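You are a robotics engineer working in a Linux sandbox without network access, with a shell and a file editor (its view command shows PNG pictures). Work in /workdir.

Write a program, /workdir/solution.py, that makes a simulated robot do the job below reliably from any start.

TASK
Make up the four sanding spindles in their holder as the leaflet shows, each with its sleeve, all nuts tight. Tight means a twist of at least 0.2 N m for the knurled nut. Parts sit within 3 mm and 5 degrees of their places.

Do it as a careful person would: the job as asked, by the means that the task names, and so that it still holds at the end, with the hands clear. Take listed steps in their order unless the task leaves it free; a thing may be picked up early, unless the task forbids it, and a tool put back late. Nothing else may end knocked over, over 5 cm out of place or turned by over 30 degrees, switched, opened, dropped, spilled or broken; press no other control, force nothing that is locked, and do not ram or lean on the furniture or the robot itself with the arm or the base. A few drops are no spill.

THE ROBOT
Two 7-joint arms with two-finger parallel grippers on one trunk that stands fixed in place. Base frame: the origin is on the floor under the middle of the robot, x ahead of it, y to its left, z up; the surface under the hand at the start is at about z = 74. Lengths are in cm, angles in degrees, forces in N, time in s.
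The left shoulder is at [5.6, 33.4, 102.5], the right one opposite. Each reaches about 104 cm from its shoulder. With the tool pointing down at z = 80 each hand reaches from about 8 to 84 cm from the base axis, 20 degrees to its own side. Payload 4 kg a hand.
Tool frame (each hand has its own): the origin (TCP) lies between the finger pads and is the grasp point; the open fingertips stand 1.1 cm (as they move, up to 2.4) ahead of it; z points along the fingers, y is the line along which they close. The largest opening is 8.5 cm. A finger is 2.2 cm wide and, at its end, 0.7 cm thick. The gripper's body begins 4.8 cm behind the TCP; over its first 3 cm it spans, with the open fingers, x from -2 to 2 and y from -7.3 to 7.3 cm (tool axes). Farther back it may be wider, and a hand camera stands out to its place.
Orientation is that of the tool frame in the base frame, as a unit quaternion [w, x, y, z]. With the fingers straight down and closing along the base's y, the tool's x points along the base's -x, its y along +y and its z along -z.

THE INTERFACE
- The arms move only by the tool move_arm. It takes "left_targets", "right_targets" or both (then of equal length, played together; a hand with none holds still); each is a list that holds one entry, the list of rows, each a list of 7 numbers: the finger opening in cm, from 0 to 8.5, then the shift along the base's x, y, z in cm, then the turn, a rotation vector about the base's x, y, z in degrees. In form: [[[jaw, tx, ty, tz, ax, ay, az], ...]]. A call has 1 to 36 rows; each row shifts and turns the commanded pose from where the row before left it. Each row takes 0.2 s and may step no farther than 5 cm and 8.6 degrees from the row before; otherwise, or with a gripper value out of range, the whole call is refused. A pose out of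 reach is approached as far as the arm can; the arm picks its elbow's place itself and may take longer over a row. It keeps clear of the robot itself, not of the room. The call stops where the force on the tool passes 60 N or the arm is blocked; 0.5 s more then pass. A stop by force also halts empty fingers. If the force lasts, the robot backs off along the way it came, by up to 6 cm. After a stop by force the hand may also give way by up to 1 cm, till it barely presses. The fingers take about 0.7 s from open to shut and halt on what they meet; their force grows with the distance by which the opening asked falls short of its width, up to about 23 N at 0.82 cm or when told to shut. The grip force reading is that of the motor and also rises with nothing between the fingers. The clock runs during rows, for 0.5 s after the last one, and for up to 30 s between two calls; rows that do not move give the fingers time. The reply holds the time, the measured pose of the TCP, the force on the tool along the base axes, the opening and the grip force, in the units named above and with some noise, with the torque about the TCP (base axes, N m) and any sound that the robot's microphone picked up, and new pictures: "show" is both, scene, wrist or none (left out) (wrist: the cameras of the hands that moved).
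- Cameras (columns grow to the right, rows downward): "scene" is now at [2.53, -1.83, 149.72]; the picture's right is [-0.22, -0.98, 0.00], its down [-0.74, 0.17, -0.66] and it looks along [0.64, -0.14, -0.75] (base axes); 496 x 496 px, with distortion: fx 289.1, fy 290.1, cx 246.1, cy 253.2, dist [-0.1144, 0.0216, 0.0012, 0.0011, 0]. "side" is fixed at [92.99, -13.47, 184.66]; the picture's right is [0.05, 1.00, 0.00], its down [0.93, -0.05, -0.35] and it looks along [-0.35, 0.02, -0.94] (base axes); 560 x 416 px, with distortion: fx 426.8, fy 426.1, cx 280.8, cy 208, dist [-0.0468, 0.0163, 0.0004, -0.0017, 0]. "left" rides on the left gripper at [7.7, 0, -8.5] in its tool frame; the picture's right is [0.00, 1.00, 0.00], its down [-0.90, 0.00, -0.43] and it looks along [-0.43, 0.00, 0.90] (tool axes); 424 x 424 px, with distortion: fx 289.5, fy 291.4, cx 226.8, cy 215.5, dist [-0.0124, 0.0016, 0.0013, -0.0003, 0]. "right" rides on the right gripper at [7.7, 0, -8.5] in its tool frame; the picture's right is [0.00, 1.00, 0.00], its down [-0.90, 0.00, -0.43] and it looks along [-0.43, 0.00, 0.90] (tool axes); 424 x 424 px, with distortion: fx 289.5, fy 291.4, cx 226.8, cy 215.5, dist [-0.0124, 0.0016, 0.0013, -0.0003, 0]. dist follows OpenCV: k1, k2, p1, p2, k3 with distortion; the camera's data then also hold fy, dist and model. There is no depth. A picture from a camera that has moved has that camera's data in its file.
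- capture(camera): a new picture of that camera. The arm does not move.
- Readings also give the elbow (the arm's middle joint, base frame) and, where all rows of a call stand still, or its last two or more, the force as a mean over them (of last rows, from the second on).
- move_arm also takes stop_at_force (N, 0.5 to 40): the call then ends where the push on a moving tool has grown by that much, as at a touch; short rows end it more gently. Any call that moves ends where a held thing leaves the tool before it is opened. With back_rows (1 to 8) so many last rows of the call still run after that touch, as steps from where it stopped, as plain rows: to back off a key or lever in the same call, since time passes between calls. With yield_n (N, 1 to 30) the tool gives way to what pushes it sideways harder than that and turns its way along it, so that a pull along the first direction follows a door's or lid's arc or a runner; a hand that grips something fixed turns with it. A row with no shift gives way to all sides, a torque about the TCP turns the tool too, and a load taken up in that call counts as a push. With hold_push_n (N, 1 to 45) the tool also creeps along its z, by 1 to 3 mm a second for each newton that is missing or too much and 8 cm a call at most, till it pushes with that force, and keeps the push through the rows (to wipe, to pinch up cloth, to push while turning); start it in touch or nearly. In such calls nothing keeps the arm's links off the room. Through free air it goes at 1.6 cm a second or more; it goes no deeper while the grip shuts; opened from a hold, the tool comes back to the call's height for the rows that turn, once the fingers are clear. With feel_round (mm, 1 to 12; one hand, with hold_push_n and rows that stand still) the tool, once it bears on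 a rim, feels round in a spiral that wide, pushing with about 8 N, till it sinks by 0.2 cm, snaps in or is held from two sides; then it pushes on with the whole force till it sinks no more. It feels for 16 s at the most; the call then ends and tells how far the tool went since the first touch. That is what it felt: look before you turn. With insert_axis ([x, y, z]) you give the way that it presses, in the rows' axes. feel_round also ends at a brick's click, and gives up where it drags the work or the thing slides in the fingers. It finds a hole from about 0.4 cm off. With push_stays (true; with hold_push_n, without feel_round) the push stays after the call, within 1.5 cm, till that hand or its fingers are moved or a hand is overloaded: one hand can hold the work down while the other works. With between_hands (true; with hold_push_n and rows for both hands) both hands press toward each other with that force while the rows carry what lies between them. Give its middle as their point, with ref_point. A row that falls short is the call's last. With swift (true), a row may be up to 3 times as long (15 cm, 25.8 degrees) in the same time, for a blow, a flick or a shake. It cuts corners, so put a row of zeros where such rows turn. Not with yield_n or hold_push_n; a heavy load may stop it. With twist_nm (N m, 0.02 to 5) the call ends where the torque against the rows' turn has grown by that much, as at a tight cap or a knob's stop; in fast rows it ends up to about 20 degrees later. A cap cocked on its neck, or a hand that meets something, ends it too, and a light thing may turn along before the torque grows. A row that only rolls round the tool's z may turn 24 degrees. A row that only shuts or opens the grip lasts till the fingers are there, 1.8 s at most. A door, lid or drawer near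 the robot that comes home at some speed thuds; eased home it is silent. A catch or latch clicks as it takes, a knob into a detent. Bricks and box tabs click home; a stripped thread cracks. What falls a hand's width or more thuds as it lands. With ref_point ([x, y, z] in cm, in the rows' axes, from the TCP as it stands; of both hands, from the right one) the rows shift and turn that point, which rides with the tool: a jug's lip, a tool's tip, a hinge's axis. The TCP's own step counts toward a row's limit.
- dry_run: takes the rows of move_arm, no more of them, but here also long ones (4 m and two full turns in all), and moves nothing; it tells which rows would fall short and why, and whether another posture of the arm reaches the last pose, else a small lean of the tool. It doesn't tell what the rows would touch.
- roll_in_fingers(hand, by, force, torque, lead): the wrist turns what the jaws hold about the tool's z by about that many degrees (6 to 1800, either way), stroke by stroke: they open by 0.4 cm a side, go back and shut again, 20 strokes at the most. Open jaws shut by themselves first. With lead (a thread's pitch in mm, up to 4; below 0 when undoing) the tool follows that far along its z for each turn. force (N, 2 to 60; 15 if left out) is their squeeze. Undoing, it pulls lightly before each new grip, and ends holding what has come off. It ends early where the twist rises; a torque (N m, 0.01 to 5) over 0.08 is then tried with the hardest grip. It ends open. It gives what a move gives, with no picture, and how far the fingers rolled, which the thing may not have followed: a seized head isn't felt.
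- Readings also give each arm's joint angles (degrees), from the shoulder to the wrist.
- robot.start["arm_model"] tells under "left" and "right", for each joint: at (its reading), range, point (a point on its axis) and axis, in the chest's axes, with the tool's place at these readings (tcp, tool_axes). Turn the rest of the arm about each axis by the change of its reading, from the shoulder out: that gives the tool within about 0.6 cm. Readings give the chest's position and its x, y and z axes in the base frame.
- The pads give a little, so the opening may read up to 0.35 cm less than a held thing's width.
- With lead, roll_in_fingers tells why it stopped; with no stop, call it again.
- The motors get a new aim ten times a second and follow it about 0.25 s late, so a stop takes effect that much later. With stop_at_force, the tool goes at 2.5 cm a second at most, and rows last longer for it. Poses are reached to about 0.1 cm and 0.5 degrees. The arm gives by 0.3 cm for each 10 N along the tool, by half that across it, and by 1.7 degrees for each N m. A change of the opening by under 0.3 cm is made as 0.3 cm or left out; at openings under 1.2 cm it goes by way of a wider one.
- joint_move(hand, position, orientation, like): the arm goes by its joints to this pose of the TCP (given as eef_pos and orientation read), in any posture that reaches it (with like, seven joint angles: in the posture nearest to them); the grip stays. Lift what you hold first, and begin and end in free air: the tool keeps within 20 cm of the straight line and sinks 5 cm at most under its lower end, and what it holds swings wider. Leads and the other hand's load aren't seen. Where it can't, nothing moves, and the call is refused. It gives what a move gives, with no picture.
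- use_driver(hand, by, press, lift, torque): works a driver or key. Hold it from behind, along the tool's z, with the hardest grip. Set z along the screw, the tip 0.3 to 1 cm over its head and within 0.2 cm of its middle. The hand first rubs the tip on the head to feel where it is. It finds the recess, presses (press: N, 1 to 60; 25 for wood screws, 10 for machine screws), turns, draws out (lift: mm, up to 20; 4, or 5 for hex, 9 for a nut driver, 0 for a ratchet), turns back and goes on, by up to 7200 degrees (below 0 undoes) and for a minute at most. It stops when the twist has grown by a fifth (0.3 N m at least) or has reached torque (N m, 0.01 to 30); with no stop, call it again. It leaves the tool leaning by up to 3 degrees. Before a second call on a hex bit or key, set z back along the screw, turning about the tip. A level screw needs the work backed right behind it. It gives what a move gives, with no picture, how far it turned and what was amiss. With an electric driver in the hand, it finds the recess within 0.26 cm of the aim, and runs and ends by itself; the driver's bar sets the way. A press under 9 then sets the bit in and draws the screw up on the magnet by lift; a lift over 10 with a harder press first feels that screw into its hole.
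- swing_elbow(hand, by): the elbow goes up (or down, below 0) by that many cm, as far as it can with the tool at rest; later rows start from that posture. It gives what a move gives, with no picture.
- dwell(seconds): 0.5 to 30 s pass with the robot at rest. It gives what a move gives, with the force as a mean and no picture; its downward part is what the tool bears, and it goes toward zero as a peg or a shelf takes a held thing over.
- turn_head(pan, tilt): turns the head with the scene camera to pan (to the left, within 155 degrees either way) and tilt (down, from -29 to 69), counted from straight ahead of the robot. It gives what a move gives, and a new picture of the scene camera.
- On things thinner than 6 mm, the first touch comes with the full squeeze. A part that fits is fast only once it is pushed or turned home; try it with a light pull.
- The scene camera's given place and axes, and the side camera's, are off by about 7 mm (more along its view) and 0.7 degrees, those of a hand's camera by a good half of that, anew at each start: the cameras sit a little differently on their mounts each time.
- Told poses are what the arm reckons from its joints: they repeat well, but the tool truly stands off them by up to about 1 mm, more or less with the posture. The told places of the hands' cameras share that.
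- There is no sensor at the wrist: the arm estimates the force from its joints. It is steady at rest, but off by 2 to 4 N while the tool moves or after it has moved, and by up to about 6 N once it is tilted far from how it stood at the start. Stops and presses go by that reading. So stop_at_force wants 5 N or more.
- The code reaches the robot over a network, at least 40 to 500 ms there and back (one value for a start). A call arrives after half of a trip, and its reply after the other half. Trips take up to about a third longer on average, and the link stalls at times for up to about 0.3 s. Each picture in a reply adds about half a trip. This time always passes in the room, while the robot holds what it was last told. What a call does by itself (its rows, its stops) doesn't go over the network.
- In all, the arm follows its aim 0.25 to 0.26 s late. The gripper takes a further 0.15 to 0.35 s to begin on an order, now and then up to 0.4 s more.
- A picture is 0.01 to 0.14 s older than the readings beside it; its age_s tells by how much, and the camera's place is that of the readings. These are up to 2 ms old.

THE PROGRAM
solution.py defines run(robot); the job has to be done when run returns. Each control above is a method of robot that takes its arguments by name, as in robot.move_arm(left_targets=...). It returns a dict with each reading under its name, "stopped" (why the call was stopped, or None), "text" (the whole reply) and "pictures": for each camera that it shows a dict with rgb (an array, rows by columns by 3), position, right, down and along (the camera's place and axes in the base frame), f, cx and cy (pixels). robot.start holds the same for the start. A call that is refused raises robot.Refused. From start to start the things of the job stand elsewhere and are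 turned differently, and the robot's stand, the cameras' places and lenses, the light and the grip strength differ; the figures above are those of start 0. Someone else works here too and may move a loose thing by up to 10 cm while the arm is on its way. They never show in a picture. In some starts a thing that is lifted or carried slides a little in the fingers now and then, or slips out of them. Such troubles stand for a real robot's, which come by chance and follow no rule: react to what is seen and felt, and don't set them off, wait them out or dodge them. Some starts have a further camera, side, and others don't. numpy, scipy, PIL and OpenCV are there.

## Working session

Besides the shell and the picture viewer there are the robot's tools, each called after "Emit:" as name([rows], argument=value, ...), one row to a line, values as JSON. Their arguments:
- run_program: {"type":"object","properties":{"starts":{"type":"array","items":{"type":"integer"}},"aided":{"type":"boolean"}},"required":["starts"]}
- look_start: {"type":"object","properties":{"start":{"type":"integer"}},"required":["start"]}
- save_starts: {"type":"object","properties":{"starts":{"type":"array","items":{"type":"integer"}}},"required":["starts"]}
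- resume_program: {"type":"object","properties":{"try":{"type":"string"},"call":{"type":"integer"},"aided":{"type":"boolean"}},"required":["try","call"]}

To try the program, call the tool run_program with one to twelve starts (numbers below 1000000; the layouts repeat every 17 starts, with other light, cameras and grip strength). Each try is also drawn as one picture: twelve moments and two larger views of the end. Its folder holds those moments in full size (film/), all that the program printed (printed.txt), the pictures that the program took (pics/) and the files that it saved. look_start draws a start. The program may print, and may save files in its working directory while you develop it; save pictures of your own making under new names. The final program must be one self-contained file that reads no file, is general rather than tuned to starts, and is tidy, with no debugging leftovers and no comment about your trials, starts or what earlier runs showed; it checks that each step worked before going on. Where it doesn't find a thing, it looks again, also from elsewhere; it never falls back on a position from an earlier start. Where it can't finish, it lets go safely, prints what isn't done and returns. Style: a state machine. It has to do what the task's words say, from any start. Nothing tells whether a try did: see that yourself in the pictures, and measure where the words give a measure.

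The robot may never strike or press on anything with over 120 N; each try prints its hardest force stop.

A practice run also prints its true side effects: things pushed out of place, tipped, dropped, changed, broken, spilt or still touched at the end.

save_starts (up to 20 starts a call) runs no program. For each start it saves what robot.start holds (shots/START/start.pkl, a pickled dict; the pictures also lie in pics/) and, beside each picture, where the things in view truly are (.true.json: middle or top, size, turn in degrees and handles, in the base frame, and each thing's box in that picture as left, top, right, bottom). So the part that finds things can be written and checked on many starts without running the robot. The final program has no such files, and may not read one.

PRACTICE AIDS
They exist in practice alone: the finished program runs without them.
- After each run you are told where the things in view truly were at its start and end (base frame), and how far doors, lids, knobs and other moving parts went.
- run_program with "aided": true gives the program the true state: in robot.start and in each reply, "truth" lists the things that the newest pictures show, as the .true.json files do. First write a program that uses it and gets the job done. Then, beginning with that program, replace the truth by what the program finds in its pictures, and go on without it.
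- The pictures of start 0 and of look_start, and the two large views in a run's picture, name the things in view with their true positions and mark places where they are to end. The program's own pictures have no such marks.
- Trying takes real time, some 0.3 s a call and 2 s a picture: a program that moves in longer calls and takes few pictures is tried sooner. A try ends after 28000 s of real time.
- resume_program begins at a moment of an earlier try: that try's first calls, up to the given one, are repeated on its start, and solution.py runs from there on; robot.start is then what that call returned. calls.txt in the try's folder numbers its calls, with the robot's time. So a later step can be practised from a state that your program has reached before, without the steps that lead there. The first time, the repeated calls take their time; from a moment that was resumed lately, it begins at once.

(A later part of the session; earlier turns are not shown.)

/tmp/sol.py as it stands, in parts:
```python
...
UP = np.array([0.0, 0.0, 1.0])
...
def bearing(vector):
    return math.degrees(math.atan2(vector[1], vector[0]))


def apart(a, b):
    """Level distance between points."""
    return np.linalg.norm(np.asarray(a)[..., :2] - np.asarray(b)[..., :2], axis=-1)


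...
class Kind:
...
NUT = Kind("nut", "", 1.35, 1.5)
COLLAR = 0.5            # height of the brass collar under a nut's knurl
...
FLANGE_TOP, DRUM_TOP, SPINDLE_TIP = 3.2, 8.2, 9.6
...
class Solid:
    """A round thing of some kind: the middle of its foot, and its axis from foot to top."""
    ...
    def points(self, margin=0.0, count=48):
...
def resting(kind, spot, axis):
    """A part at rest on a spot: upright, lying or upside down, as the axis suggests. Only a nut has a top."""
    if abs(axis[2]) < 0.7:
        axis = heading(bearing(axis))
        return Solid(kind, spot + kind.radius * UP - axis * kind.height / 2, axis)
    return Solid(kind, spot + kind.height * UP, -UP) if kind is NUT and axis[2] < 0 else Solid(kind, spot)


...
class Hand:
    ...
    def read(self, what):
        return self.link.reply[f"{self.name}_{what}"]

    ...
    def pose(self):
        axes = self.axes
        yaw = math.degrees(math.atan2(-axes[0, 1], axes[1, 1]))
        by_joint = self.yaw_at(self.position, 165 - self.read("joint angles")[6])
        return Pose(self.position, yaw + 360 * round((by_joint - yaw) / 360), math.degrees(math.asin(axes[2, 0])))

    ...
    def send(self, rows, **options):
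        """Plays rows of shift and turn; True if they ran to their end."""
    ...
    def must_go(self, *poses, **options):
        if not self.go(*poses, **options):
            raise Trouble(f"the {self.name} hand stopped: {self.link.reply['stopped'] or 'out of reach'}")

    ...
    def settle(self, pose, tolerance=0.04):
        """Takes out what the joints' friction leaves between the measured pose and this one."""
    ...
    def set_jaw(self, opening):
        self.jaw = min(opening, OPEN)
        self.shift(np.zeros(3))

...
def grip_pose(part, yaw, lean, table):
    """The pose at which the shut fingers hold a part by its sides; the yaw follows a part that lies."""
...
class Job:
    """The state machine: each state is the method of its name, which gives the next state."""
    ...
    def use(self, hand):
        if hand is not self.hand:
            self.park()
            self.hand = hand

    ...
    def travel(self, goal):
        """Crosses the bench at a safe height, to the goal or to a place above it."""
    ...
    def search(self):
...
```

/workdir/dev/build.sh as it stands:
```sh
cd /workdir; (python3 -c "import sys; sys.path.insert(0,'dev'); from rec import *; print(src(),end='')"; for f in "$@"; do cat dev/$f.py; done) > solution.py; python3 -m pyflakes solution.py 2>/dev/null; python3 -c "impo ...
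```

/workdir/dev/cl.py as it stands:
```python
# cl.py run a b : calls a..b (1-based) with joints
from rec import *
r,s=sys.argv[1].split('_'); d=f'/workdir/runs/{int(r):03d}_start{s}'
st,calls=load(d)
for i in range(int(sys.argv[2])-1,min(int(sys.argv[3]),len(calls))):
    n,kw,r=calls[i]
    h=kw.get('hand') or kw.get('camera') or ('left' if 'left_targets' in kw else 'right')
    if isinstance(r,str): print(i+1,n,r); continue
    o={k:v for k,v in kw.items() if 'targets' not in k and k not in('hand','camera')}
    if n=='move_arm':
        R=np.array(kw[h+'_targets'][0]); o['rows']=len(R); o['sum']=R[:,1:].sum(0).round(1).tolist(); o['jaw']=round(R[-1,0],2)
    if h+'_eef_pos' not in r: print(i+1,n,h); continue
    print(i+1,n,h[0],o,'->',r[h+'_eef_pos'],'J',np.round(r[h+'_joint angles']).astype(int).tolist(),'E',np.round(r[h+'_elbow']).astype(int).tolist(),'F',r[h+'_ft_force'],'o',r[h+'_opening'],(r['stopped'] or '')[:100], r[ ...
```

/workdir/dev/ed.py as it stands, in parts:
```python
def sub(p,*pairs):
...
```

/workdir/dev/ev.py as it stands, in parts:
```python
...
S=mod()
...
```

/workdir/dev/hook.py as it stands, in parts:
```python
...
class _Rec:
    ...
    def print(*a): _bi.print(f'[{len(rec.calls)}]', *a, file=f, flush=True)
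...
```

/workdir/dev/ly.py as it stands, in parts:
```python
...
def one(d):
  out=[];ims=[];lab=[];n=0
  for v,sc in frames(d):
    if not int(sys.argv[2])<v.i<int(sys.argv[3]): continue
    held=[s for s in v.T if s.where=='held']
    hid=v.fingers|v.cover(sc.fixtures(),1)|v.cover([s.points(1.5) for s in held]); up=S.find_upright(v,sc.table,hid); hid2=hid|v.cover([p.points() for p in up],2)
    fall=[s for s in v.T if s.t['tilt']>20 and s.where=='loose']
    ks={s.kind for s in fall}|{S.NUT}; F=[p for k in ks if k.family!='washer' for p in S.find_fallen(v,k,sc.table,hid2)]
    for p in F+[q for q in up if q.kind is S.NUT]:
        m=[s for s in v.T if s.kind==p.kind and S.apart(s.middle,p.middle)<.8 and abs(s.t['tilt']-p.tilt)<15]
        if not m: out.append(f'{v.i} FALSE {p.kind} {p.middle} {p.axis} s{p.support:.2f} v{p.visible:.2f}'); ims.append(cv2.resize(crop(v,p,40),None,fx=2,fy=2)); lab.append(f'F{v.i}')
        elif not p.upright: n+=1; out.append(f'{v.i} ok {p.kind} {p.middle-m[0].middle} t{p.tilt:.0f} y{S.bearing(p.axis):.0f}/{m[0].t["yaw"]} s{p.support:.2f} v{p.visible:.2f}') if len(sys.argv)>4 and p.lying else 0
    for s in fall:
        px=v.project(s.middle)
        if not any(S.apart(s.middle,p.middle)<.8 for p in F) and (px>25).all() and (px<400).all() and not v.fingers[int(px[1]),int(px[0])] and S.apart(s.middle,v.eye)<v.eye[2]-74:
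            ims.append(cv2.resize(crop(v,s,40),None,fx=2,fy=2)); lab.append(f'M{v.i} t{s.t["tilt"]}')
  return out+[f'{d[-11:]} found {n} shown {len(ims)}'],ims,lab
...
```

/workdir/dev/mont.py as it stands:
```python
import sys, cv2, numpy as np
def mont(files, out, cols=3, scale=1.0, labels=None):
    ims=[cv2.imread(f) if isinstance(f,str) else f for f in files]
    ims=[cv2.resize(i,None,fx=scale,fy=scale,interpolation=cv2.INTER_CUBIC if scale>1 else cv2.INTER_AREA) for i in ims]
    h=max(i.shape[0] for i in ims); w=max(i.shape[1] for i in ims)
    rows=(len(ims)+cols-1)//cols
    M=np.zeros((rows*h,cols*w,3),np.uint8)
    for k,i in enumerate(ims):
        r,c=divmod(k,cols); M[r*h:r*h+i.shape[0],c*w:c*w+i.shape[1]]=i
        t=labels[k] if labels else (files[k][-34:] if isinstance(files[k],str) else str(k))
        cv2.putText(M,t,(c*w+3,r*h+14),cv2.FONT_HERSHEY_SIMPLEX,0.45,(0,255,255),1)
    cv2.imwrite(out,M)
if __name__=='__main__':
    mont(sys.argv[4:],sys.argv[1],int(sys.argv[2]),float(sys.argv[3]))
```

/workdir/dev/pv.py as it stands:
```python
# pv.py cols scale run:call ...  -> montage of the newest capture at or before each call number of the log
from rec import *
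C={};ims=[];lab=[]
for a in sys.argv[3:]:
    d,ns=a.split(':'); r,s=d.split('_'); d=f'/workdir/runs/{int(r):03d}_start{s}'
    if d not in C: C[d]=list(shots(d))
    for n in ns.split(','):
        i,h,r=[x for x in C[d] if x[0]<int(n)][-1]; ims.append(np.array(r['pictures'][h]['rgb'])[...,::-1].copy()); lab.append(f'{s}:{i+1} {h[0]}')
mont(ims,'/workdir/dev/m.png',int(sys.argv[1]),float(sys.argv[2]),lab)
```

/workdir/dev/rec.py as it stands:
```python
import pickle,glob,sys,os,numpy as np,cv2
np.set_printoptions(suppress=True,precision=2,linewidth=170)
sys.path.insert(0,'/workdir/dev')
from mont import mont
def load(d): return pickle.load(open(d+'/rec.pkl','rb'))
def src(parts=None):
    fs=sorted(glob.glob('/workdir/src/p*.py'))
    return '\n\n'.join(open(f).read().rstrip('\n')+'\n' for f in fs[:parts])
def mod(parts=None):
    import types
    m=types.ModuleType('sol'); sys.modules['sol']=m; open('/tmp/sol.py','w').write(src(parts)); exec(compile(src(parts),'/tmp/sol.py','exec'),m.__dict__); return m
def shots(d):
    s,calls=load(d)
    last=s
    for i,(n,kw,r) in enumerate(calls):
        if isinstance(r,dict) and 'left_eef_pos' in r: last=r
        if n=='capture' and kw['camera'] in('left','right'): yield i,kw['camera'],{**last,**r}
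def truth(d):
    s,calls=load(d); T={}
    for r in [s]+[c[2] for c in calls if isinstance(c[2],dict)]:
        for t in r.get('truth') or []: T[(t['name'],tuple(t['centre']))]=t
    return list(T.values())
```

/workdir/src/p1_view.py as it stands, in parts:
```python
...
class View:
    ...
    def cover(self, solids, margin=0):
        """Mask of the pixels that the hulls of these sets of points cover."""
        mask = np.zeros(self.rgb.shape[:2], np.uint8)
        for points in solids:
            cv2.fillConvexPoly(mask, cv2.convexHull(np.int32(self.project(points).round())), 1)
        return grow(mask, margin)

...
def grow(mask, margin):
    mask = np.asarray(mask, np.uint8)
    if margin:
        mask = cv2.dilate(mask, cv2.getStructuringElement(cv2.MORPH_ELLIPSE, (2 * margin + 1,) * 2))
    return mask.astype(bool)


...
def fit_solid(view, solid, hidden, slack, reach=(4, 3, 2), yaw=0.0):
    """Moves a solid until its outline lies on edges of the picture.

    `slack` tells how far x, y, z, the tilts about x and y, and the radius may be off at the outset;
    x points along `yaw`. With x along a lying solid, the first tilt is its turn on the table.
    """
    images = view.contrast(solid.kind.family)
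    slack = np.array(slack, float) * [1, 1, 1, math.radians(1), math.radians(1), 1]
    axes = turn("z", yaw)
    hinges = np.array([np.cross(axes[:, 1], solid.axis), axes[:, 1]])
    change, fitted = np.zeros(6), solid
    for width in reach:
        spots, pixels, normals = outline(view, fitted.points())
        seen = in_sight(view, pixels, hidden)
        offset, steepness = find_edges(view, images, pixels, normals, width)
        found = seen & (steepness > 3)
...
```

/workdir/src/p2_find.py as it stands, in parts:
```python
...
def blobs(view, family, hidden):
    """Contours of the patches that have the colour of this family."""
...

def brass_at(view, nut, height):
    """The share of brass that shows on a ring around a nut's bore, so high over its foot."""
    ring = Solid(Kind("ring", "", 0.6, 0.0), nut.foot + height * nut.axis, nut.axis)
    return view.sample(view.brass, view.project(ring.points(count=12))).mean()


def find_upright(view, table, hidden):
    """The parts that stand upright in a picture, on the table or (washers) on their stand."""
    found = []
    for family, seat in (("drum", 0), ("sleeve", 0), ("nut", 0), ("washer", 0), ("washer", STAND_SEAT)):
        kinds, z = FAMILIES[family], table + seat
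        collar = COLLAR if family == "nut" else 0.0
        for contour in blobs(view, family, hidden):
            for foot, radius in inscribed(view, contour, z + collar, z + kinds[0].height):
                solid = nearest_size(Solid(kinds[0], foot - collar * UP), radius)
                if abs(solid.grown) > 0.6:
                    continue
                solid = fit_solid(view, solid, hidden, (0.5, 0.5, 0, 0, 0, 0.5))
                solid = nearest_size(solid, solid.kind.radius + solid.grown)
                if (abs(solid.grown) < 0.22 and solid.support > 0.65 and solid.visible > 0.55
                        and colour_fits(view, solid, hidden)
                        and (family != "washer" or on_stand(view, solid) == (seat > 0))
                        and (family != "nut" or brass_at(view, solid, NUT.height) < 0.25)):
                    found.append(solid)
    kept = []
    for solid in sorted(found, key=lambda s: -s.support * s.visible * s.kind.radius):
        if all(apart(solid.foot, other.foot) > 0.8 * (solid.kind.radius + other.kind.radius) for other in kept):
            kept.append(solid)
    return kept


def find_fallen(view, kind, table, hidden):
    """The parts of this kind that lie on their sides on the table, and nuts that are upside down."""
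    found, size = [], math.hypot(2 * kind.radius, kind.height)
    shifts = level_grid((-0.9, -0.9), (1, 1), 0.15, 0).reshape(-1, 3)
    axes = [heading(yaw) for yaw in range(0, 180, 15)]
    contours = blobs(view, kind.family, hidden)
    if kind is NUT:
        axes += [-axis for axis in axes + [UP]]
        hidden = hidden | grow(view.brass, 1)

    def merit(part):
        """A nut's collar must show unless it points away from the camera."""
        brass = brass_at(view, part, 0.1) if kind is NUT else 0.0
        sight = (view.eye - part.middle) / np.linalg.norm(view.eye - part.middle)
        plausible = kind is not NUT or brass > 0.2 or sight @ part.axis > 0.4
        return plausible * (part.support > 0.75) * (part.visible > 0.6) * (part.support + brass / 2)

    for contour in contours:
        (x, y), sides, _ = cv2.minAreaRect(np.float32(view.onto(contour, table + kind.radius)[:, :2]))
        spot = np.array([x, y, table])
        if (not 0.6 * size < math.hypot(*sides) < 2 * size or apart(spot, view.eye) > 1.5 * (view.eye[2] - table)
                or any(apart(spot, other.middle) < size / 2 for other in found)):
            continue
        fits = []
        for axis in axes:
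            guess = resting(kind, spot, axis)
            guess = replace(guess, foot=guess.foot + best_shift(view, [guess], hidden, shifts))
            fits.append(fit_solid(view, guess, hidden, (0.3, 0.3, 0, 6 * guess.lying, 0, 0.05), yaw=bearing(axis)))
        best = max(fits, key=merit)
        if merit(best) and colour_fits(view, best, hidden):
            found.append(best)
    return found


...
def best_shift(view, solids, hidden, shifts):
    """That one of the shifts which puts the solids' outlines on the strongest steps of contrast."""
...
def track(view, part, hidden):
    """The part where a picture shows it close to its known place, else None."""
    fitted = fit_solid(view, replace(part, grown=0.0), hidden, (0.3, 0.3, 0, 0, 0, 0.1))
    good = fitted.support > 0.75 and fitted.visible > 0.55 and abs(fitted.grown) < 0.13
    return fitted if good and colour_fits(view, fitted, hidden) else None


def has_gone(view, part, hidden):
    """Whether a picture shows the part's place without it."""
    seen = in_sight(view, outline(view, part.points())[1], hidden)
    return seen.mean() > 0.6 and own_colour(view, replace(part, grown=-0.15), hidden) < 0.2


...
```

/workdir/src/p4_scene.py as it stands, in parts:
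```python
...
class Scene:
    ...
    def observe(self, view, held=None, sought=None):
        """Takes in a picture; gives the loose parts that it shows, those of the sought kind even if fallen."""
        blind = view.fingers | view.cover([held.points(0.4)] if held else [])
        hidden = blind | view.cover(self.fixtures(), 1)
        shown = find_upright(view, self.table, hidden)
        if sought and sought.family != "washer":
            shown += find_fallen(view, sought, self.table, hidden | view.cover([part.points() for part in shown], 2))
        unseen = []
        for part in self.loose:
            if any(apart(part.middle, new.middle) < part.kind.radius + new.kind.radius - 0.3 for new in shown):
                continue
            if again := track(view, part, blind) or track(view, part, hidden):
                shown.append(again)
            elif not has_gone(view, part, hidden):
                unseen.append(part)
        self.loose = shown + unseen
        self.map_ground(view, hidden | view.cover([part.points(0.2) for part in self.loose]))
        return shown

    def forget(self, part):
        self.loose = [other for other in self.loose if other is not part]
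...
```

View /workdir/dev/m.png

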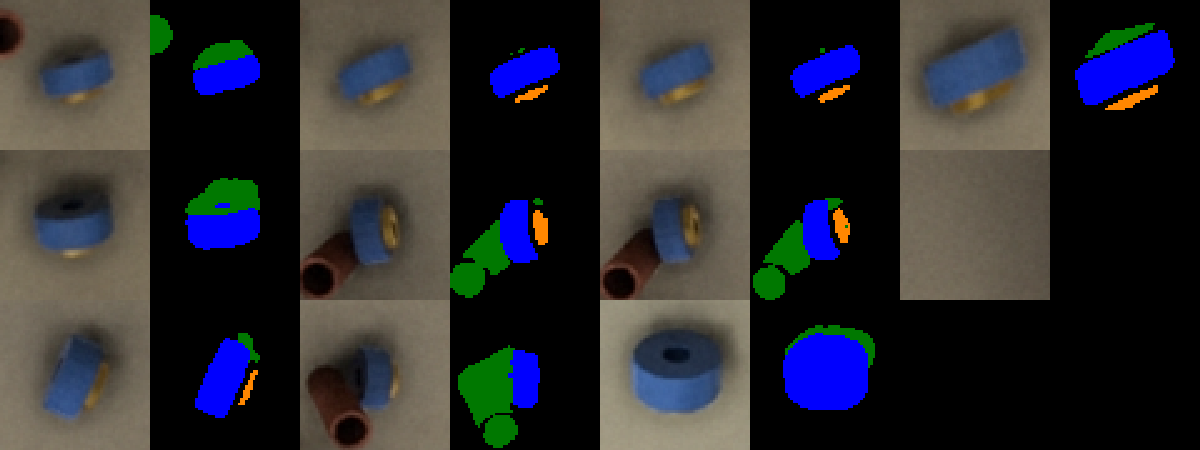

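```bash
cd /workdir; cat > /tmp/e2.py <<'E'
import sys; sys.path.insert(0,'/workdir/dev')
from ed import sub
sub('p1_view.py',
('''    slack = np.array(slack, float) *''','''    if solid.kind is NUT and not solid.upright:
        hidden = hidden | grow(view.brass, 1)
    slack = np.array(slack, float) *'''))
sub('p2_find.py',
(('def brass_at(','def find_upright'),'''def collar_shows(view, nut):
    """The share of brass where the nut's collar should be."""
    collar = view.cover([replace(nut, kind=Kind("collar", "", 0.85, COLLAR)).points()])
    return (view.brass & collar).sum() / (collar.sum() + 1)


'''),
('brass_at(view, solid, NUT.height) < 0.25','collar_shows(view, resting(NUT, solid.foot, -UP)) < 0.2'),
(('    kept = []\n','def find_fallen'),'''    return distinct(found)


def overlap(one, other):
    return apart(one.middle, other.middle) < 0.8 * (one.kind.radius + other.kind.radius)


def distinct(parts):
    """Of parts that are readings of one and the same thing, the best supported."""
    kept = []
    for part in sorted(parts, key=lambda part: -part.support * part.visible ** 0.5 * part.kind.radius):
        if not any(overlap(part, other) for other in kept):
            kept.append(part)
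    return kept


'''),
(('    contours = blobs(view, kind.family, hidden)','        (x, y), sides'),'''    if kind is NUT:
        axes += [-axis for axis in axes + [UP]]

    def merit(part):
        """A nut's collar must show unless it points away from the camera."""
        if part.support < 0.75 or part.visible < 0.7:
            return 0.0
        brass = collar_shows(view, part) if kind is NUT else 0.0
        sight = (view.eye - part.middle) / np.linalg.norm(view.eye - part.middle)
        return part.support + brass if kind is not NUT or brass > 0.08 or sight @ part.axis > 0.3 else 0.0

    for contour in blobs(view, kind.family, hidden):
'''),
('''    fitted = fit_solid(view, replace(part, grown=0.0), hidden, (0.3, 0.3, 0, 0, 0, 0.1))''',
 '''    fitted = fit_on_table(view, replace(part, grown=0.0), hidden)'''),
('''            guess = replace(guess, foot=guess.foot + best_shift(view, [guess], hidden, shifts))
            fits.append(fit_solid(view, guess, hidden, (0.3, 0.3, 0, 6 * guess.lying, 0, 0.05), yaw=bearing(axis)))
''','''            fits.append(fit_on_table(view, replace(guess, foot=guess.foot + best_shift(view, [guess], hidden, shifts)), hidden))
'''),
('def find_fallen(','''def fit_on_table(view, part, hidden):
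    return fit_solid(view, part, hidden, (0.3, 0.3, 0, 6 if part.lying else 0, 0, 0.1), yaw=bearing(part.axis))


def find_fallen('''),
('if part.support < 0.75 or part.visible < 0.7:','if part.support < 0.75 or part.visible < 0.7 or abs(part.grown) > 0.13:'))
sub('p4_scene.py',
(('        if sought and sought.family','        self.map_ground'),'''        if sought and sought.family != "washer":
            sure = view.cover([part.points() for part in shown if part.support > 0.9], 2)
            shown += find_fallen(view, sought, self.table, hidden | sure)
        unseen = []
        for part in self.loose:
            rivals = [new for new in shown if overlap(part, new)]
            if any(new.upright == part.upright for new in rivals):
                continue
            if again := track(view, part, blind) or track(view, part, hidden):
                shown.append(again)
            elif not rivals and not has_gone(view, part, hidden):
                unseen.append(part)
        shown = distinct(shown)
        self.loose = shown + unseen
'''))
E
python3 /tmp/e2.py; python3 - <<'E'
s=open('/workdir/dev/ly.py').read()
s=s.replace("for p in up],2)","for p in up if p.support>.9],2)").replace("    for p in F+[q for q in up if q.kind is S.NUT]:","    A=S.distinct(F+up); F=[p for p in A if not p.upright]\n    for p in F+[q for q in A if q.kind is S.NUT and q.upright]:")
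s=s.replace("s.t['tilt']>20 and s.where","s.t['tilt']>20 and (s.kind is S.NUT or s.t['tilt']<160) and s.where")
open('/workdir/dev/ly.py','w').write(s)
E
python3 dev/ly.py '01[12]_start[123][0579]' 70 480 | cut -c1-100 | head -50
```

```text
011_start17 found 0 shown 0
251 FALSE nut [ 45.   -16.26  74.76] [ 0.  0. -1.] s0.77 v0.96
254 FALSE nut [37.81 -3.9  75.36] [ 0.54 -0.84  0.  ] s0.75 v0.91
257 FALSE nut [ 45.14 -16.32  74.76] [ 0.  0. -1.] s0.88 v1.00
262 FALSE nut [37.71 -4.01 75.36] [ 0.47 -0.88  0.  ] s0.87 v0.86
285 FALSE nut [ 48.56 -25.67  75.36] [-0.44  0.9   0.  ] s0.82 v0.70
319 FALSE nut [37.85 -3.96 75.36] [ 0.54 -0.84  0.  ] s0.80 v0.95
379 FALSE nut [37.79 -3.88 75.36] [ 0.71 -0.7   0.  ] s0.86 v0.90
401 FALSE nut [ 49.38 -26.94  74.76] [ 0.  0. -1.] s1.00 v0.82
401 FALSE nut [ 46.33 -18.03  74.76] [ 0.  0. -1.] s0.76 v1.00
450 FALSE nut [ 44.9  -16.29  74.76] [ 0.  0. -1.] s0.76 v0.99
452 FALSE nut [ 49.54 -26.52  75.36] [0.32 0.95 0.  ] s0.79 v1.00
011_start29 found 73 shown 57
012_start17 found 23 shown 6
304 FALSE nut [37.07 -7.64 75.38] [ 0.54 -0.84  0.  ] s0.86 v0.89
012_start25 found 47 shown 3
012_start30 found 23 shown 4
```

```bash
cd /workdir; sed -i 's/if any(new.upright == part.upright for new in rivals):/if any(abs(new.tilt - part.tilt) < 45 for new in rivals):/' src/p4_scene.py; grep -E '^\[(17[2-9]|18[0-9]|19[0-9])\]' runs/012_start25/log.txt | cut -c1-160; python3 dev/cl.py 12_25 178 186 | cut -c1-260; python3 dev/cl.py 10_17 292 300 | cut -c1-260;  python3 dev/pv.py 4 0.8 12_25:178,187 10_17:292,302
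```

```text
[172]    sees ['[ 39.13 -16.27  74.76] a[0. 0. 1.] s0.71', '[ 48.87 -22.03  74.76] a[0. 0. 1.] s1.00']
[172] nut on the thin spindle: the part is not as it was seen
[174] t306 recover right [ 38.62 -14.53  91.06] F[0.4, 0.1, -1.4]
[174] t306 choose right [ 48.87 -22.03  74.01] w165 l0 c0.0
[176]    sees ['[ 48.93 -21.95  74.76] a[0. 0. 1.] s1.00', '[ 52.47 -11.92  74.76] a[0. 0. 1.] s1.00', '[ 39.04 -16.02  75.36] a[-0.33  0.94  0.  ] s0.92']
[178]    sees ['[ 48.97 -21.9   74.76] a[0. 0. 1.] s1.00', '[ 52.48 -11.91  74.76] a[0. 0. 1.] s0.97']
[178] t312 approach right [ 49.03 -21.84  80.41] F[2.0, 0.3, -0.2]
[183] nut on the thin spindle: the fingers shut to 0.00 cm, not on the part
[185] t323 recover right [ 48.98 -21.87  91.04] F[1.4, -0.8, -1.8]
[185] t323 choose right [ 39.29 -16.72  75.36] w100 l-30 c2.2
[187]    sees ['[ 46.49 -16.15  74.76] a[0. 0. 1.] s0.97', '[ 52.46 -11.91  74.76] a[0. 0. 1.] s0.96', '[ 39.09 -16.13  75.36] a[-0.31  0.95  0.  ] s1.00']
[189]    sees ['[ 46.44 -16.08  74.76] a[0. 0. 1.] s1.00', '[ 39.13 -16.23  74.76] a[0. 0. 1.] s0.75']
[189] nut on the thin spindle: the part is not as it was seen
[191] t333 recover right [ 38.59 -14.55  91.  ] F[-0.7, 1.5, -2.9]
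[191] t333 choose right [ 46.44 -16.08  74.01] w165 l0 c0.0
[193]    sees ['[ 46.45 -16.17  74.76] a[0. 0. 1.] s1.00', '[ 52.45 -11.94  74.76] a[0. 0. 1.] s1.00', '[ 39.03 -16.04  75.36] a[-0.2   0.98  0.  ] s1.00']
[195]    sees ['[ 52.45 -11.88  74.76] a[0. 0. 1.] s1.00', '[ 46.5  -16.08  74.76] a[0. 0. 1.] s0.97']
[195] t339 approach right [ 46.43 -16.2   80.44] F[-0.5, 0.3, -0.8]
[199] t344 measure_held [ 46.51 -16.08  74.01] d[ 0.01  0.01 -0.  ] tilt 0.0 g-0.02 s0.92 v0.61 o2.68 gf26.6
[199] t344 grasp right [ 46.51 -16.1   76.86] F[-0.1, 1.7, -1.1] foot 0.00
178 capture right
179 move_arm r {'rows': 1, 'sum': [0.0, 0.0, 0.0, 0.0, 0.0, 0.0], 'jaw': np.float64(4.3)} -> [49.04, -21.84, 80.45] J [29, 38, 21, 106, -20, 40, 33] E [29, -21, 136] F [1.9, 0.4, -0.1] o 4.45  
180 move_arm r {'stop_at_force': 9.0, 'rows': 8, 'sum': [0.0, 0.0, -3.6, 0.0, -0.0, 0.0], 'jaw': np.float64(4.3)} -> [49.02, -21.83, 76.85] J [27, 42, 19, 107, -22, 35, 35] E [31, -21, 134] F [0.5, -0.3, 0.3] o 4.45  
181 move_arm r {'rows': 1, 'sum': [-0.0, -0.0, -0.0, 0.1, 0.0, 0.1], 'jaw': np.float64(4.3)} -> [49.03, -21.89, 76.87] J [27, 42, 19, 107, -22, 35, 35] E [31, -21, 134] F [0.1, -0.6, 0.0] o 4.45  
182 move_arm r {'rows': 1, 'sum': [-0.0, -0.0, -0.0, 0.1, 0.1, 0.1], 'jaw': np.float64(4.3)} -> [49.0, -21.93, 76.86] J [27, 42, 19, 107, -22, 34, 35] E [31, -21, 134] F [0.1, -0.9, -1.2] o 4.45  
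183 move_arm r {'rows': 1, 'sum': [0.0, 0.0, 0.0, 0.0, 0.0, 0.0], 'jaw': np.float64(0.0)} -> [48.96, -21.93, 76.87] J [27, 42, 18, 107, -22, 35, 36] E [31, -21, 134] F [2.0, -0.4, -1.1] o 0.0  
184 move_arm r {'rows': 1, 'sum': [0.0, 0.0, 0.0, 0.0, 0.0, 0.0], 'jaw': np.float64(4.3)} -> [48.95, -21.93, 76.86] J [27, 42, 18, 107, -22, 35, 36] E [31, -21, 134] F [2.0, -0.3, -1.2] o 4.32  
185 move_arm r {'rows': 10, 'sum': [-0.0, 0.0, 14.1, -0.2, 0.1, 0.0], 'jaw': np.float64(4.3)} -> [48.98, -21.87, 91.04] J [32, 28, 26, 100, -14, 56, 29] E [23, -23, 140] F [1.4, -0.8, -1.8] o 4.32  
186 move_arm r {'rows': 13, 'sum': [-10.4, 7.4, 0.0, -25.8, 9.4, 79.4], 'jaw': np.float64(4.3)} -> [38.54, -14.48, 90.94] J [60, 29, 13, 105, 22, 63, 49] E [17, -16, 139] F [0.7, 1.6, -1.3] o 4.32  
292 move_arm r {'rows': 1, 'sum': [-0.0, -0.0, 0.0, -0.0, -0.0, -0.0], 'jaw': np.float64(4.0)} -> [49.31, -7.94, 79.73] J [27, 43, -5, 94, 4, 44, 7] E [32, -21, 133] F [-0.2, 1.5, 0.8] o 4.0  
293 move_arm r {'stop_at_force': 9.0, 'rows': 6, 'sum': [0.0, 0.0, -2.8, -0.0, 0.0, -0.0], 'jaw': np.float64(4.0)} -> [49.27, -8.03, 76.88] J [27, 46, -4, 94, 5, 40, 7] E [33, -20, 132] F [0.5, 1.2, 1.1] o 4.0  
294 move_arm r {'stop_at_force': 6.0, 'rows': 16, 'sum': [0.0, 0.0, -1.2, 0.0, 0.0, 0.0], 'jaw': np.float64(4.0)} -> [49.3, -7.95, 76.25] J [27, 46, -4, 95, 5, 39, 7] E [33, -20, 132] F [0.1, 0.3, 1.9] o 4.0 stopped in row 13 (right hand): the force on the too
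295 move_arm r {'stop_at_force': 6.0, 'rows': 10, 'sum': [0.0, 0.0, -0.7, 0.0, 0.0, 0.0], 'jaw': np.float64(4.0)} -> [49.3, -7.95, 76.25] J [27, 46, -4, 95, 5, 39, 7] E [33, -20, 132] F [0.1, 0.3, 1.9] o 4.0 stopped in row 6 (right hand): the force on the tool
296 move_arm r {'rows': 1, 'sum': [-0.1, -0.0, 0.1, 0.1, -0.2, -0.2], 'jaw': np.float64(4.0)} -> [49.2, -7.93, 76.35] J [27, 46, -4, 95, 5, 39, 6] E [33, -20, 132] F [0.0, 0.5, 1.3] o 4.0  
297 move_arm r {'rows': 1, 'sum': [0.0, 0.0, 0.0, 0.0, 0.0, 0.0], 'jaw': np.float64(0.0)} -> [49.26, -7.87, 76.7] J [28, 46, -4, 95, 5, 40, 6] E [33, -20, 132] F [0.0, 0.9, 1.0] o 0.0 stopped in row 1 (right hand): the held thing left the tool; the commanded p
298 move_arm r {'rows': 1, 'sum': [0.0, 0.0, 0.0, 0.0, 0.0, 0.0], 'jaw': np.float64(4.0)} -> [49.26, -7.87, 76.69] J [28, 46, -4, 95, 5, 40, 6] E [33, -20, 132] F [0.0, 0.8, 0.7] o 4.0  
299 move_arm r {'rows': 10, 'sum': [0.0, 0.0, 14.4, 0.2, 0.2, -0.0], 'jaw': np.float64(4.0)} -> [49.3, -7.85, 91.16] J [26, 33, -6, 87, 4, 60, 8] E [27, -23, 138] F [-0.7, 0.8, 1.1] o 4.0  
300 move_arm r {'rows': 12, 'sum': [-0.0, -0.1, 0.0, 0.2, 0.1, -80.1], 'jaw': np.float64(4.0)} -> [49.26, -7.95, 91.1] J [39, 33, 14, 88, -9, 60, -62] E [24, -19, 138] F [-1.3, 0.8, 0.6] o 4.0  
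```

View /workdir/dev/m.png

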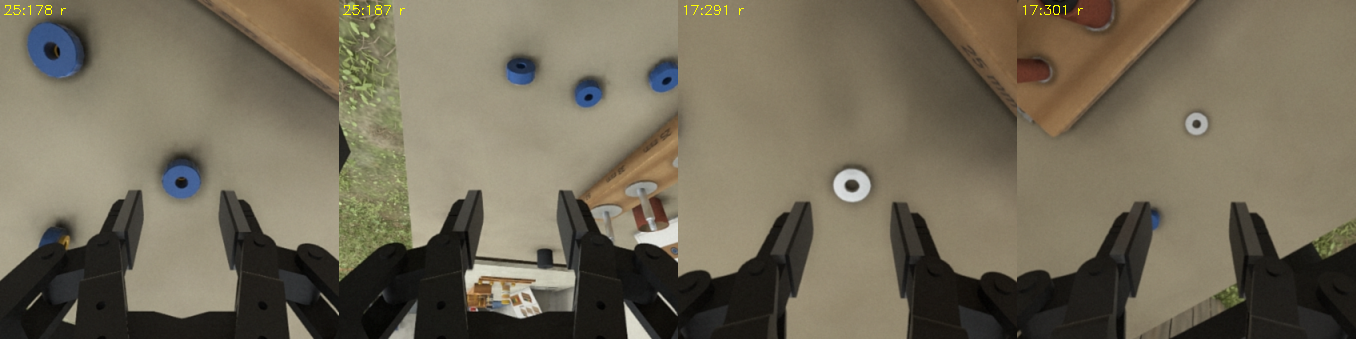

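```bash
cd /workdir; python3 - <<'E'
import sys; sys.path.insert(0,'/workdir/dev')
from rec import *
import re
for s in (19,20,21,22,23,24,27,28,30):
    st,calls=load(f'/workdir/runs/010_start{s}'); o=[]
    for i,(n,kw,r) in enumerate(calls):
        if n=='roll_in_fingers':
            if s==21 and r['stopped']: print(i+1,[l for l in r['text'].split('\n') if not re.match('(left|right|chest|head)',l)], r['right_moment'],r['right_eef_pos'])
            m=re.search(r'(-?\d+) degrees',r['text']); o.append((m.group(1) if m else '?')+('' if not r['stopped'] else '!|' if 'torque asked' in r['stopped'] else '?|'))
    print(s,' '.join(o))
E
grep -B12 -A8 'not home' runs/010_start21/log.txt | cut -c1-140 | head -30
```

```text
19 ? ? ? ?!| ? ? ? ?!| ? ? ? ?!| ? ? ? ?!|
20 ? ? ?!| ? ? ? ?!| ? ? ? ?!| ? ? ? ?!|
449 ['t: 924.6', 'fingers rolled: 39.0', 'strokes: 2', 'stopped: the twist at the wrist rose to the torque asked for'] [-0.21, -0.13, -0.11] [62.84, -11.91, 85.0]
483 ['t: 1192.1', 'fingers rolled: 223.0', 'strokes: 6', 'stopped: the twist at the wrist rose to the torque asked for'] [0.09, -0.14, 0.11] [62.9, -18.96, 85.63]
555 ['t: 1704.5', 'fingers rolled: 179.0', 'strokes: 4', 'stopped: the twist at the wrist rose to the torque asked for'] [-0.33, -0.31, 0.05] [62.87, -27.04, 85.32]
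624 ['t: 2186.7', 'fingers rolled: 484.0', 'strokes: 8', 'stopped: the twist at the wrist rose to the torque asked for'] [-0.42, -0.14, 0.0] [62.81, -35.78, 85.31]
21 ? ? ? ?!| ? ? ? ?!| ? ? ? ? ? ? ?!| ? ? ? ? ? ?!|
22 ? ? ? ?!| ? ? ? ?!| ? ? ? ?!| ? ? ? ?!|
23 ? ? ? ?!| ? ? ? ?!| ? ? ? ?!| ? ? ? ?!|
24 ? ? ? ?!| ? ? ? ?!| ? ? ? ?!| ? ? ? ?!|
27 ? ? ? ?!| ? ? ? ?!| ? ? ? ?!| ? ? ? ?!|
28 ? ? ? ?!| ? ? ? ?!| ? ? ? ?!| ? ? ? ?!|
30 ? ? ? ?!| ? ? ? ?!| ? ? ?!|
[517]    let go at -0.02 F[-1.7, 2.0, 5.9]
[519] t1254 set_down left [ 49.06 -17.85  91.03] F[-0.1, 0.6, -2.9]
[519] t1254 choose right [ 49.01 -17.98  73.99] w170 l0 c0.0
[526] t1267 approach right [ 49.03 -17.79  80.34] F[-0.2, 3.9, 2.4]
[532] t1274 measure_held [ 49.18 -17.87  73.99] d[-0.    0.03  0.  ] tilt 0.0 g-0.01 s0.96 v0.61 o2.64 gf23.3
[532] t1274 grasp right [ 49.21 -17.8   76.87] F[0.4, 3.0, 3.2] foot 0.00
[537] t1283 measure_held [ 62.79 -26.93  85.16] d[-0.01  0.   -0.01] tilt 0.5 g-0.02 s0.98 v0.61 o2.64 gf22.8
[538] t1284 align right [ 62.85 -26.88  87.  ] F[-1.4, 3.2, 2.2] foot 10.13
[540] t1291 fit right [ 62.83 -26.83  86.13] F[-1.8, 3.5, 6.6] foot 9.26
[547] t1591 tighten right [ 62.77 -26.92  91.02] F[0.6, 4.1, 1.8]
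[550]    on spindle [-0.01  0.02 -0.13] tilt 0 s0.69 v1.00
[550] t1594 check right [ 62.84 -26.93  90.95] F[-2.0, 3.3, 3.4]
[550] nut on the medium spindle: not home yet
[553] t1600 reseat right [ 62.88 -26.89  85.17] F[0.2, 1.8, 3.0]
[557] t1707 tighten right [ 62.78 -27.    91.06] F[-0.4, 3.8, 3.8]
[561]    on spindle [-0.    0.02 -0.1 ] tilt 0 s0.68 v1.00
[561] t1715 check right [ 62.88 -26.9   91.02] F[-0.3, 3.5, 2.3]
[561] t1715 next_step ===== nut on the large spindle
[561] t1715 choose left [70.42 10.63 73.99] w170 l10 c0.5
[567] t1726 approach left [70.47 10.77 80.51] F[-0.2, 1.0, 1.9]
[573] t1732 measure_held [70.43 10.54 73.99] d[ 0.02 -0.02  0.  ] tilt 0.0 g-0.02 s0.92 v0.66 o2.68 gf22.7
--
[581]    let go at 0.01 F[-2.0, 2.5, 6.3]
[583] t1753 set_down left [ 49.3 -25.7  91.1] F[0.1, 0.4, -0.9]
[583] t1753 choose right [ 49.16 -25.94  73.99] w170 l0 c0.0
[590] t1764 approach right [ 49.41 -25.86  80.42] F[-1.2, 2.8, 3.5]
[597] t1772 measure_held [ 49.35 -25.86  73.99] d[ 0.03  0.03 -0.  ] tilt 0.0 g-0.01 s0.94 v0.60 o2.64 gf22.5
[597] t1772 grasp right [ 49.32 -25.85  76.83] F[0.8, 2.6, 1.6] foot 0.00
[602] t1781 measure_held [ 62.93 -35.84  85.08] d[-0.01  0.    0.03] tilt 0.6 g-0.02 s1.00 v0.60 o2.64 gf22.9
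[603] t1783 align right [ 62.89 -35.79  86.98] F[0.2, 3.3, 2.6] foot 10.15
```

```bash
cd /workdir; python3 - <<'E'
import sys; sys.path.insert(0,'/workdir/dev')
from rec import *
for s in (19,20,21,22,23,24,27,28,30):
    st,calls=load(f'/workdir/runs/010_start{s}'); o=[]
    for i,(n,kw,r) in enumerate(calls):
        if n=='roll_in_fingers':
            o.append(f"{r['fingers rolled']:.0f}/{r['strokes']}"+('' if not r['stopped'] else '! |' if 'torque asked' in r['stopped'] else '? |'))
    print(s,' '.join(o))
E
python3 dev/cl.py 10_21 539 556 | cut -c1-230
```

```text
19 720/5 720/5 720/5 22/2! | 720/5 720/6 720/6 11/2! | 720/5 720/6 720/6 11/2! | 720/5 720/6 720/6 11/2! |
20 720/5 720/6 684/7! | 720/5 720/6 720/6 11/2! | 720/5 720/6 720/6 11/2! | 720/5 720/6 720/6 11/2! |
21 720/5 720/5 720/5 39/2! | 720/5 720/5 720/5 223/6! | 720/5 720/6 720/6 328/7 408/8 695/7 179/4! | 720/5 720/6 720/6 516/8 471/8 484/8! |
22 720/5 720/5 720/5 11/2! | 720/5 720/5 720/5 11/2! | 720/5 720/6 720/6 11/2! | 720/5 720/6 720/6 11/2! |
23 720/5 720/5 720/5 99/3! | 720/5 720/5 720/5 11/2! | 720/5 720/6 720/6 2/2! | 720/5 720/6 720/6 2/2! |
24 720/5 720/5 720/5 42/2! | 720/5 720/5 720/5 11/2! | 720/5 720/6 720/6 11/2! | 720/5 720/6 720/6 27/2! |
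27 720/5 720/5 720/5 95/3! | 720/5 720/5 720/5 12/2! | 720/5 720/6 720/6 27/2! | 720/5 720/6 720/6 11/2! |
28 720/5 720/5 720/5 126/4! | 720/5 720/5 720/5 27/2! | 720/5 720/6 720/6 18/2! | 720/5 720/6 720/6 2/2! |
30 720/5 720/5 720/5 124/3! | 720/5 720/5 720/5 152/5! | 720/5 720/6 693/7! |
539 move_arm r {'stop_at_force': 6.0, 'rows': 21, 'sum': [0.0, 0.0, -1.2, 0.0, 0.0, 0.0], 'jaw': np.float64(0.0)} -> [62.83, -26.83, 86.13] J [1, 46, -10, 74, 9, 62, 78] E [36, -33, 132] F [-0.9, 3.0, 3.0] o 2.64 stopped in row 21
540 move_arm r {'stop_at_force': 6.0, 'rows': 5, 'sum': [0.0, 0.0, -0.3, 0.0, 0.0, 0.0], 'jaw': np.float64(0.0)} -> [62.83, -26.83, 86.13] J [1, 46, -10, 74, 9, 62, 78] E [36, -33, 132] F [-1.8, 3.5, 6.6] o 2.6  
541 roll_in_fingers r {'by': 720, 'torque': 0.3, 'lead': 1.25} -> [62.86, -27.0, 85.79] J [20, 47, 26, 74, -21, 64, -82] E [35, -23, 131] F [-0.5, 2.7, 2.4] o 3.96  
542 roll_in_fingers r {'by': 720, 'torque': 0.3, 'lead': 1.25} -> [62.87, -26.93, 85.65] J [18, 47, 23, 74, -18, 64, -84] E [35, -24, 131] F [-0.8, 1.5, 5.0] o 3.96  
543 roll_in_fingers r {'by': 720, 'torque': 0.3, 'lead': 1.25} -> [62.88, -26.91, 85.5] J [18, 47, 22, 73, -17, 64, -85] E [36, -24, 131] F [-0.7, 3.3, 2.8] o 3.96  
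544 roll_in_fingers r {'by': 720, 'torque': 0.3, 'lead': 1.25} -> [62.88, -26.99, 85.64] J [20, 48, 26, 73, -20, 65, -77] E [36, -23, 131] F [0.4, 3.2, 3.0] o 3.96  
545 roll_in_fingers r {'by': 720, 'torque': 0.3, 'lead': 1.25} -> [62.85, -26.92, 85.74] J [6, 46, -1, 72, 1, 64, 24] E [36, -31, 132] F [-0.2, 2.0, 1.5] o 3.96  
546 move_arm r {'rows': 1, 'sum': [0.0, 0.0, 0.0, 0.0, 0.0, 0.0], 'jaw': np.float64(4.1)} -> [62.85, -26.92, 85.74] J [6, 46, -1, 72, 1, 64, 24] E [36, -31, 132] F [-0.2, 2.0, 1.6] o 3.96  
547 move_arm r {'rows': 4, 'sum': [0.0, 0.0, 5.2, -0.3, -0.2, -0.0], 'jaw': np.float64(4.1)} -> [62.77, -26.92, 91.02] J [6, 43, -1, 68, 1, 71, 24] E [35, -31, 133] F [0.6, 4.1, 1.8] o 3.96  
548 move_arm r {'rows': 9, 'sum': [0.0, -0.0, 0.0, 1.6, -0.9, 59.0], 'jaw': np.float64(8.5)} -> [62.84, -26.95, 90.99] J [-2, 43, -16, 70, 11, 69, 76] E [35, -35, 133] F [-1.7, 3.4, 3.4] o 8.47  
549 swing_elbow r {'by': 25} -> [62.84, -26.93, 90.95] J [-2, 43, -16, 70, 11, 69, 76] E [35, -35, 133] F [-2.0, 3.3, 3.4] o 8.47  ce: 0.0 right_joint angles: [-2.5, 43.2, -16.1, 69.8, 11.3, 68.6, 76.3] right_elbow: [34.61, -34.81
550 capture right
551 move_arm r {'rows': 1, 'sum': [0.0, 0.0, 0.0, -0.4, -0.2, 0.1], 'jaw': np.float64(4.3)} -> [62.89, -26.9, 90.99] J [-2, 43, -16, 70, 12, 68, 76] E [34, -35, 133] F [-2.5, 2.9, 2.7] o 4.29  
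552 swing_elbow r {'by': 25} -> [62.88, -26.9, 90.99] J [-2, 43, -16, 70, 12, 68, 76] E [34, -35, 133] F [-2.4, 3.0, 2.7] o 4.29  rce: 0.1 right_joint angles: [-2.0, 42.9, -15.9, 70.2, 11.8, 68.1, 75.8] right_elbow: [34.48, -34.61
553 move_arm r {'stop_at_force': 9.0, 'rows': 12, 'sum': [-0.0, -0.0, -5.8, 0.2, 0.2, 0.1], 'jaw': np.float64(4.3)} -> [62.88, -26.89, 85.17] J [-2, 47, -15, 74, 13, 61, 75] E [37, -35, 131] F [0.2, 1.8, 3.0] o 4.29  
554 roll_in_fingers r {'by': 720, 'torque': 0.3, 'lead': 1.25} -> [62.86, -27.0, 85.3] J [15, 46, 18, 75, -15, 62, -60] E [35, -26, 131] F [-0.8, 1.7, 3.9] o 3.96  
555 roll_in_fingers r {'by': 720, 'torque': 0.3, 'lead': 1.25} -> [62.87, -27.04, 85.32] J [15, 46, 18, 76, -15, 61, -62] E [35, -26, 132] F [-1.1, 2.8, 3.1] o 3.96 the twist at the wrist rose to the torque asked for 
556 move_arm r {'rows': 1, 'sum': [0.0, 0.0, 0.0, 0.0, 0.0, 0.0], 'jaw': np.float64(4.1)} -> [62.87, -27.04, 85.31] J [15, 46, 18, 76, -15, 61, -62] E [35, -26, 132] F [-1.1, 2.8, 3.2] o 3.96  
```

```bash
cd /workdir; cat > dev/exp2.py <<'E'

# ---- experiment: how tight is the nut?
_init = Job.__init__
def _i(self, robot):
    _init(self, robot); self.steps = [self.steps[3], self.steps[10]]
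Job.__init__ = _i
_fin = Job.finish
def _finish(self):
    hand, yaw, axis = self.stations[0]; self.use(hand); rb = self.link.robot
    nut = Solid(NUT, axis + DRUM_TOP * UP); pose = grip_pose(nut, yaw, 0, self.table)
    hand.jaw = 4.3; self.travel(pose); hand.must_go(pose, step=0.5); hand.settle(pose)
    def ny():
        r = rb.capture(camera=hand.name)
        return [t['yaw'] for t in r.get('truth', []) if 'nut' in t['name'] and t['centre'][2] > 80]
    def sweep(label, steps, pics):
        o = []
        for k, a in enumerate(steps):
            hand.send([np.r_[0, 0, 0, 0, 0, a / 2]] * 2 + [np.zeros(6)] * 3)
            o.append(f"{hand.pose.yaw - yaw:.1f}:{hand.read('moment')[2]:.2f}" + (f'{ny()}' if pics and k % 2 else ''))
        print(label, ' '.join(o))
    sweep('open', [-2] * 4 + [2] * 8 + [-2] * 4, False)
    hand.set_jaw(0.0); print('gf', hand.read('grip_force'), hand.read('moment'), ny())
    sweep('tighten', [-1] * 6 + [-3] * 6, True)
    sweep('loosen', [1] * 10 + [3] * 8, True)
    hand.set_jaw(4.3)
    return _fin(self)
Job.finish = _finish
E
sh dev/build.sh trace exp2 hook
```

```text
1619 solution.py
```

Emit:
run_program(starts=[21,17], aided=true)

```text
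start 21: the program ran to its end; ended at 506 s after 190 calls; force stops 0; side effects: none; picture: runs/013_start21/film.png
truly, at the start (base frame, cm): thin sanding sleeve middle [48.2, 0.6, 76.5], turned -34.0 degrees; small sanding sleeve middle [70.7, -49.3, 76.5], turned 69.0 degrees; small rubber drum middle [80.5, -59.2, 76.5], turned 99.0 degrees; small washer middle [61.3, 15.7, 76.3], turned -113.0 degrees; medium sanding sleeve middle [69.2, -28.3, 76.5], turned -70.0 degrees; medium rubber drum middle [50.7, -44.2, 76.5], turned 51.0 degrees; medium washer middle [59.0, 10.3, 76.3], turned -113.0 degrees; large sanding sleeve middle [49.0, -30.2, 76.5], turned 150.0 degrees; large rubber drum middle [39.5, -45.8, 76.5], turned -6.0 degrees; large washer middle [63.7, 21.5, 76.3], turned -113.0 degrees; knurled nut middle [51.6, -11.4, 74.7], turned 47.0 degrees; knurled nut middle [46.2, -14.7, 74.7], turned 98.0 degrees; knurled nut middle [71.4, 23.7, 74.7], turned 74.0 degrees; knurled nut middle [70.5, 10.6, 74.7], turned -86.0 degrees; washer stand middle [60.4, 13.7, 75.4], turned -113.0 degrees
truly, at the end (base frame, cm): thin sanding sleeve middle [62.8, -12.0, 79.7], turned 3.0 degrees; small sanding sleeve middle [70.7, -49.3, 76.5], turned 69.0 degrees; small rubber drum middle [80.5, -59.2, 76.5], turned 99.0 degrees; small washer middle [61.3, 15.7, 76.3], turned -113.0 degrees; medium sanding sleeve middle [69.2, -28.3, 76.5], turned -70.0 degrees; medium rubber drum middle [50.7, -44.2, 76.5], turned 51.0 degrees; medium washer middle [59.0, 10.3, 76.3], turned -113.0 degrees; large sanding sleeve middle [49.0, -30.2, 76.5], turned 150.0 degrees; large rubber drum middle [39.5, -45.8, 76.5], turned -6.0 degrees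; large washer middle [63.7, 21.5, 76.3], turned -113.0 degrees; knurled nut middle [51.6, -11.4, 74.7], turned 47.0 degrees; knurled nut middle [62.8, -12.0, 83.0], turned 173.0 degrees; knurled nut middle [71.4, 23.7, 74.7], turned 74.0 degrees; knurled nut middle [70.5, 10.6, 74.7], turned -86.0 degrees; washer stand middle [60.4, 13.7, 75.4], turned -113.0 degrees

start 17: the program ran to its end; ended at 468 s after 191 calls; force stops 0; side effects: none; picture: runs/013_start17/film.png
truly, at the start (base frame, cm): thin sanding sleeve middle [52.8, -11.8, 76.5], turned 155.0 degrees; small sanding sleeve middle [63.2, -38.7, 76.5], turned -38.0 degrees; small rubber drum middle [55.6, -63.7, 76.5], turned -25.0 degrees; small washer middle [64.1, 24.6, 76.3], turned -92.0 degrees; medium sanding sleeve middle [73.1, -28.2, 76.5], turned 171.0 degrees; medium rubber drum middle [68.9, -62.1, 76.5], turned -45.0 degrees; medium washer middle [63.9, 18.8, 76.3], turned -92.0 degrees; large sanding sleeve middle [48.2, -26.0, 76.5], turned -55.0 degrees; large rubber drum middle [73.1, -36.5, 76.5], turned -57.0 degrees; large washer middle [64.3, 30.9, 76.3], turned -92.0 degrees; knurled nut middle [72.0, -20.8, 74.7], turned -12.0 degrees; knurled nut middle [78.3, 15.3, 74.7], turned 112.0 degrees; knurled nut middle [52.6, 29.6, 74.7], turned 155.0 degrees; knurled nut middle [44.9, 3.3, 74.7], turned 26.0 degrees; washer stand middle [64.0, 22.4, 75.4], turned -92.0 degrees
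truly, at the end (base frame, cm): thin sanding sleeve middle [62.8, -2.0, 79.7], turned -155.0 degrees; small sanding sleeve middle [63.2, -38.7, 76.5], turned -38.0 degrees; small rubber drum middle [55.6, -63.7, 76.5], turned -25.0 degrees; small washer middle [64.1, 24.6, 76.3], turned -92.0 degrees; medium sanding sleeve middle [73.1, -28.2, 76.5], turned 171.0 degrees; medium rubber drum middle [68.9, -62.1, 76.5], turned -45.0 degrees; medium washer middle [63.9, 18.8, 76.3], turned -92.0 degrees; large sanding sleeve middle [48.2, -26.0, 76.5], turned -55.0 degrees; large rubber drum middle [73.1, -36.5, 76.5], turned -57.0 degrees; large washer middle [64.3, 30.9, 76.3], turned -92.0 degrees; knurled nut middle [72.0, -20.8, 74.7], turned -12.0 degrees; knurled nut middle [78.3, 15.3, 74.7], turned 112.0 degrees; knurled nut middle [52.6, 29.6, 74.7], turned 155.0 degrees; knurled nut middle [62.8, -2.0, 83.0], turned 85.0 degrees; washer stand middle [64.0, 22.4, 75.4], turned -92.0 degrees
```

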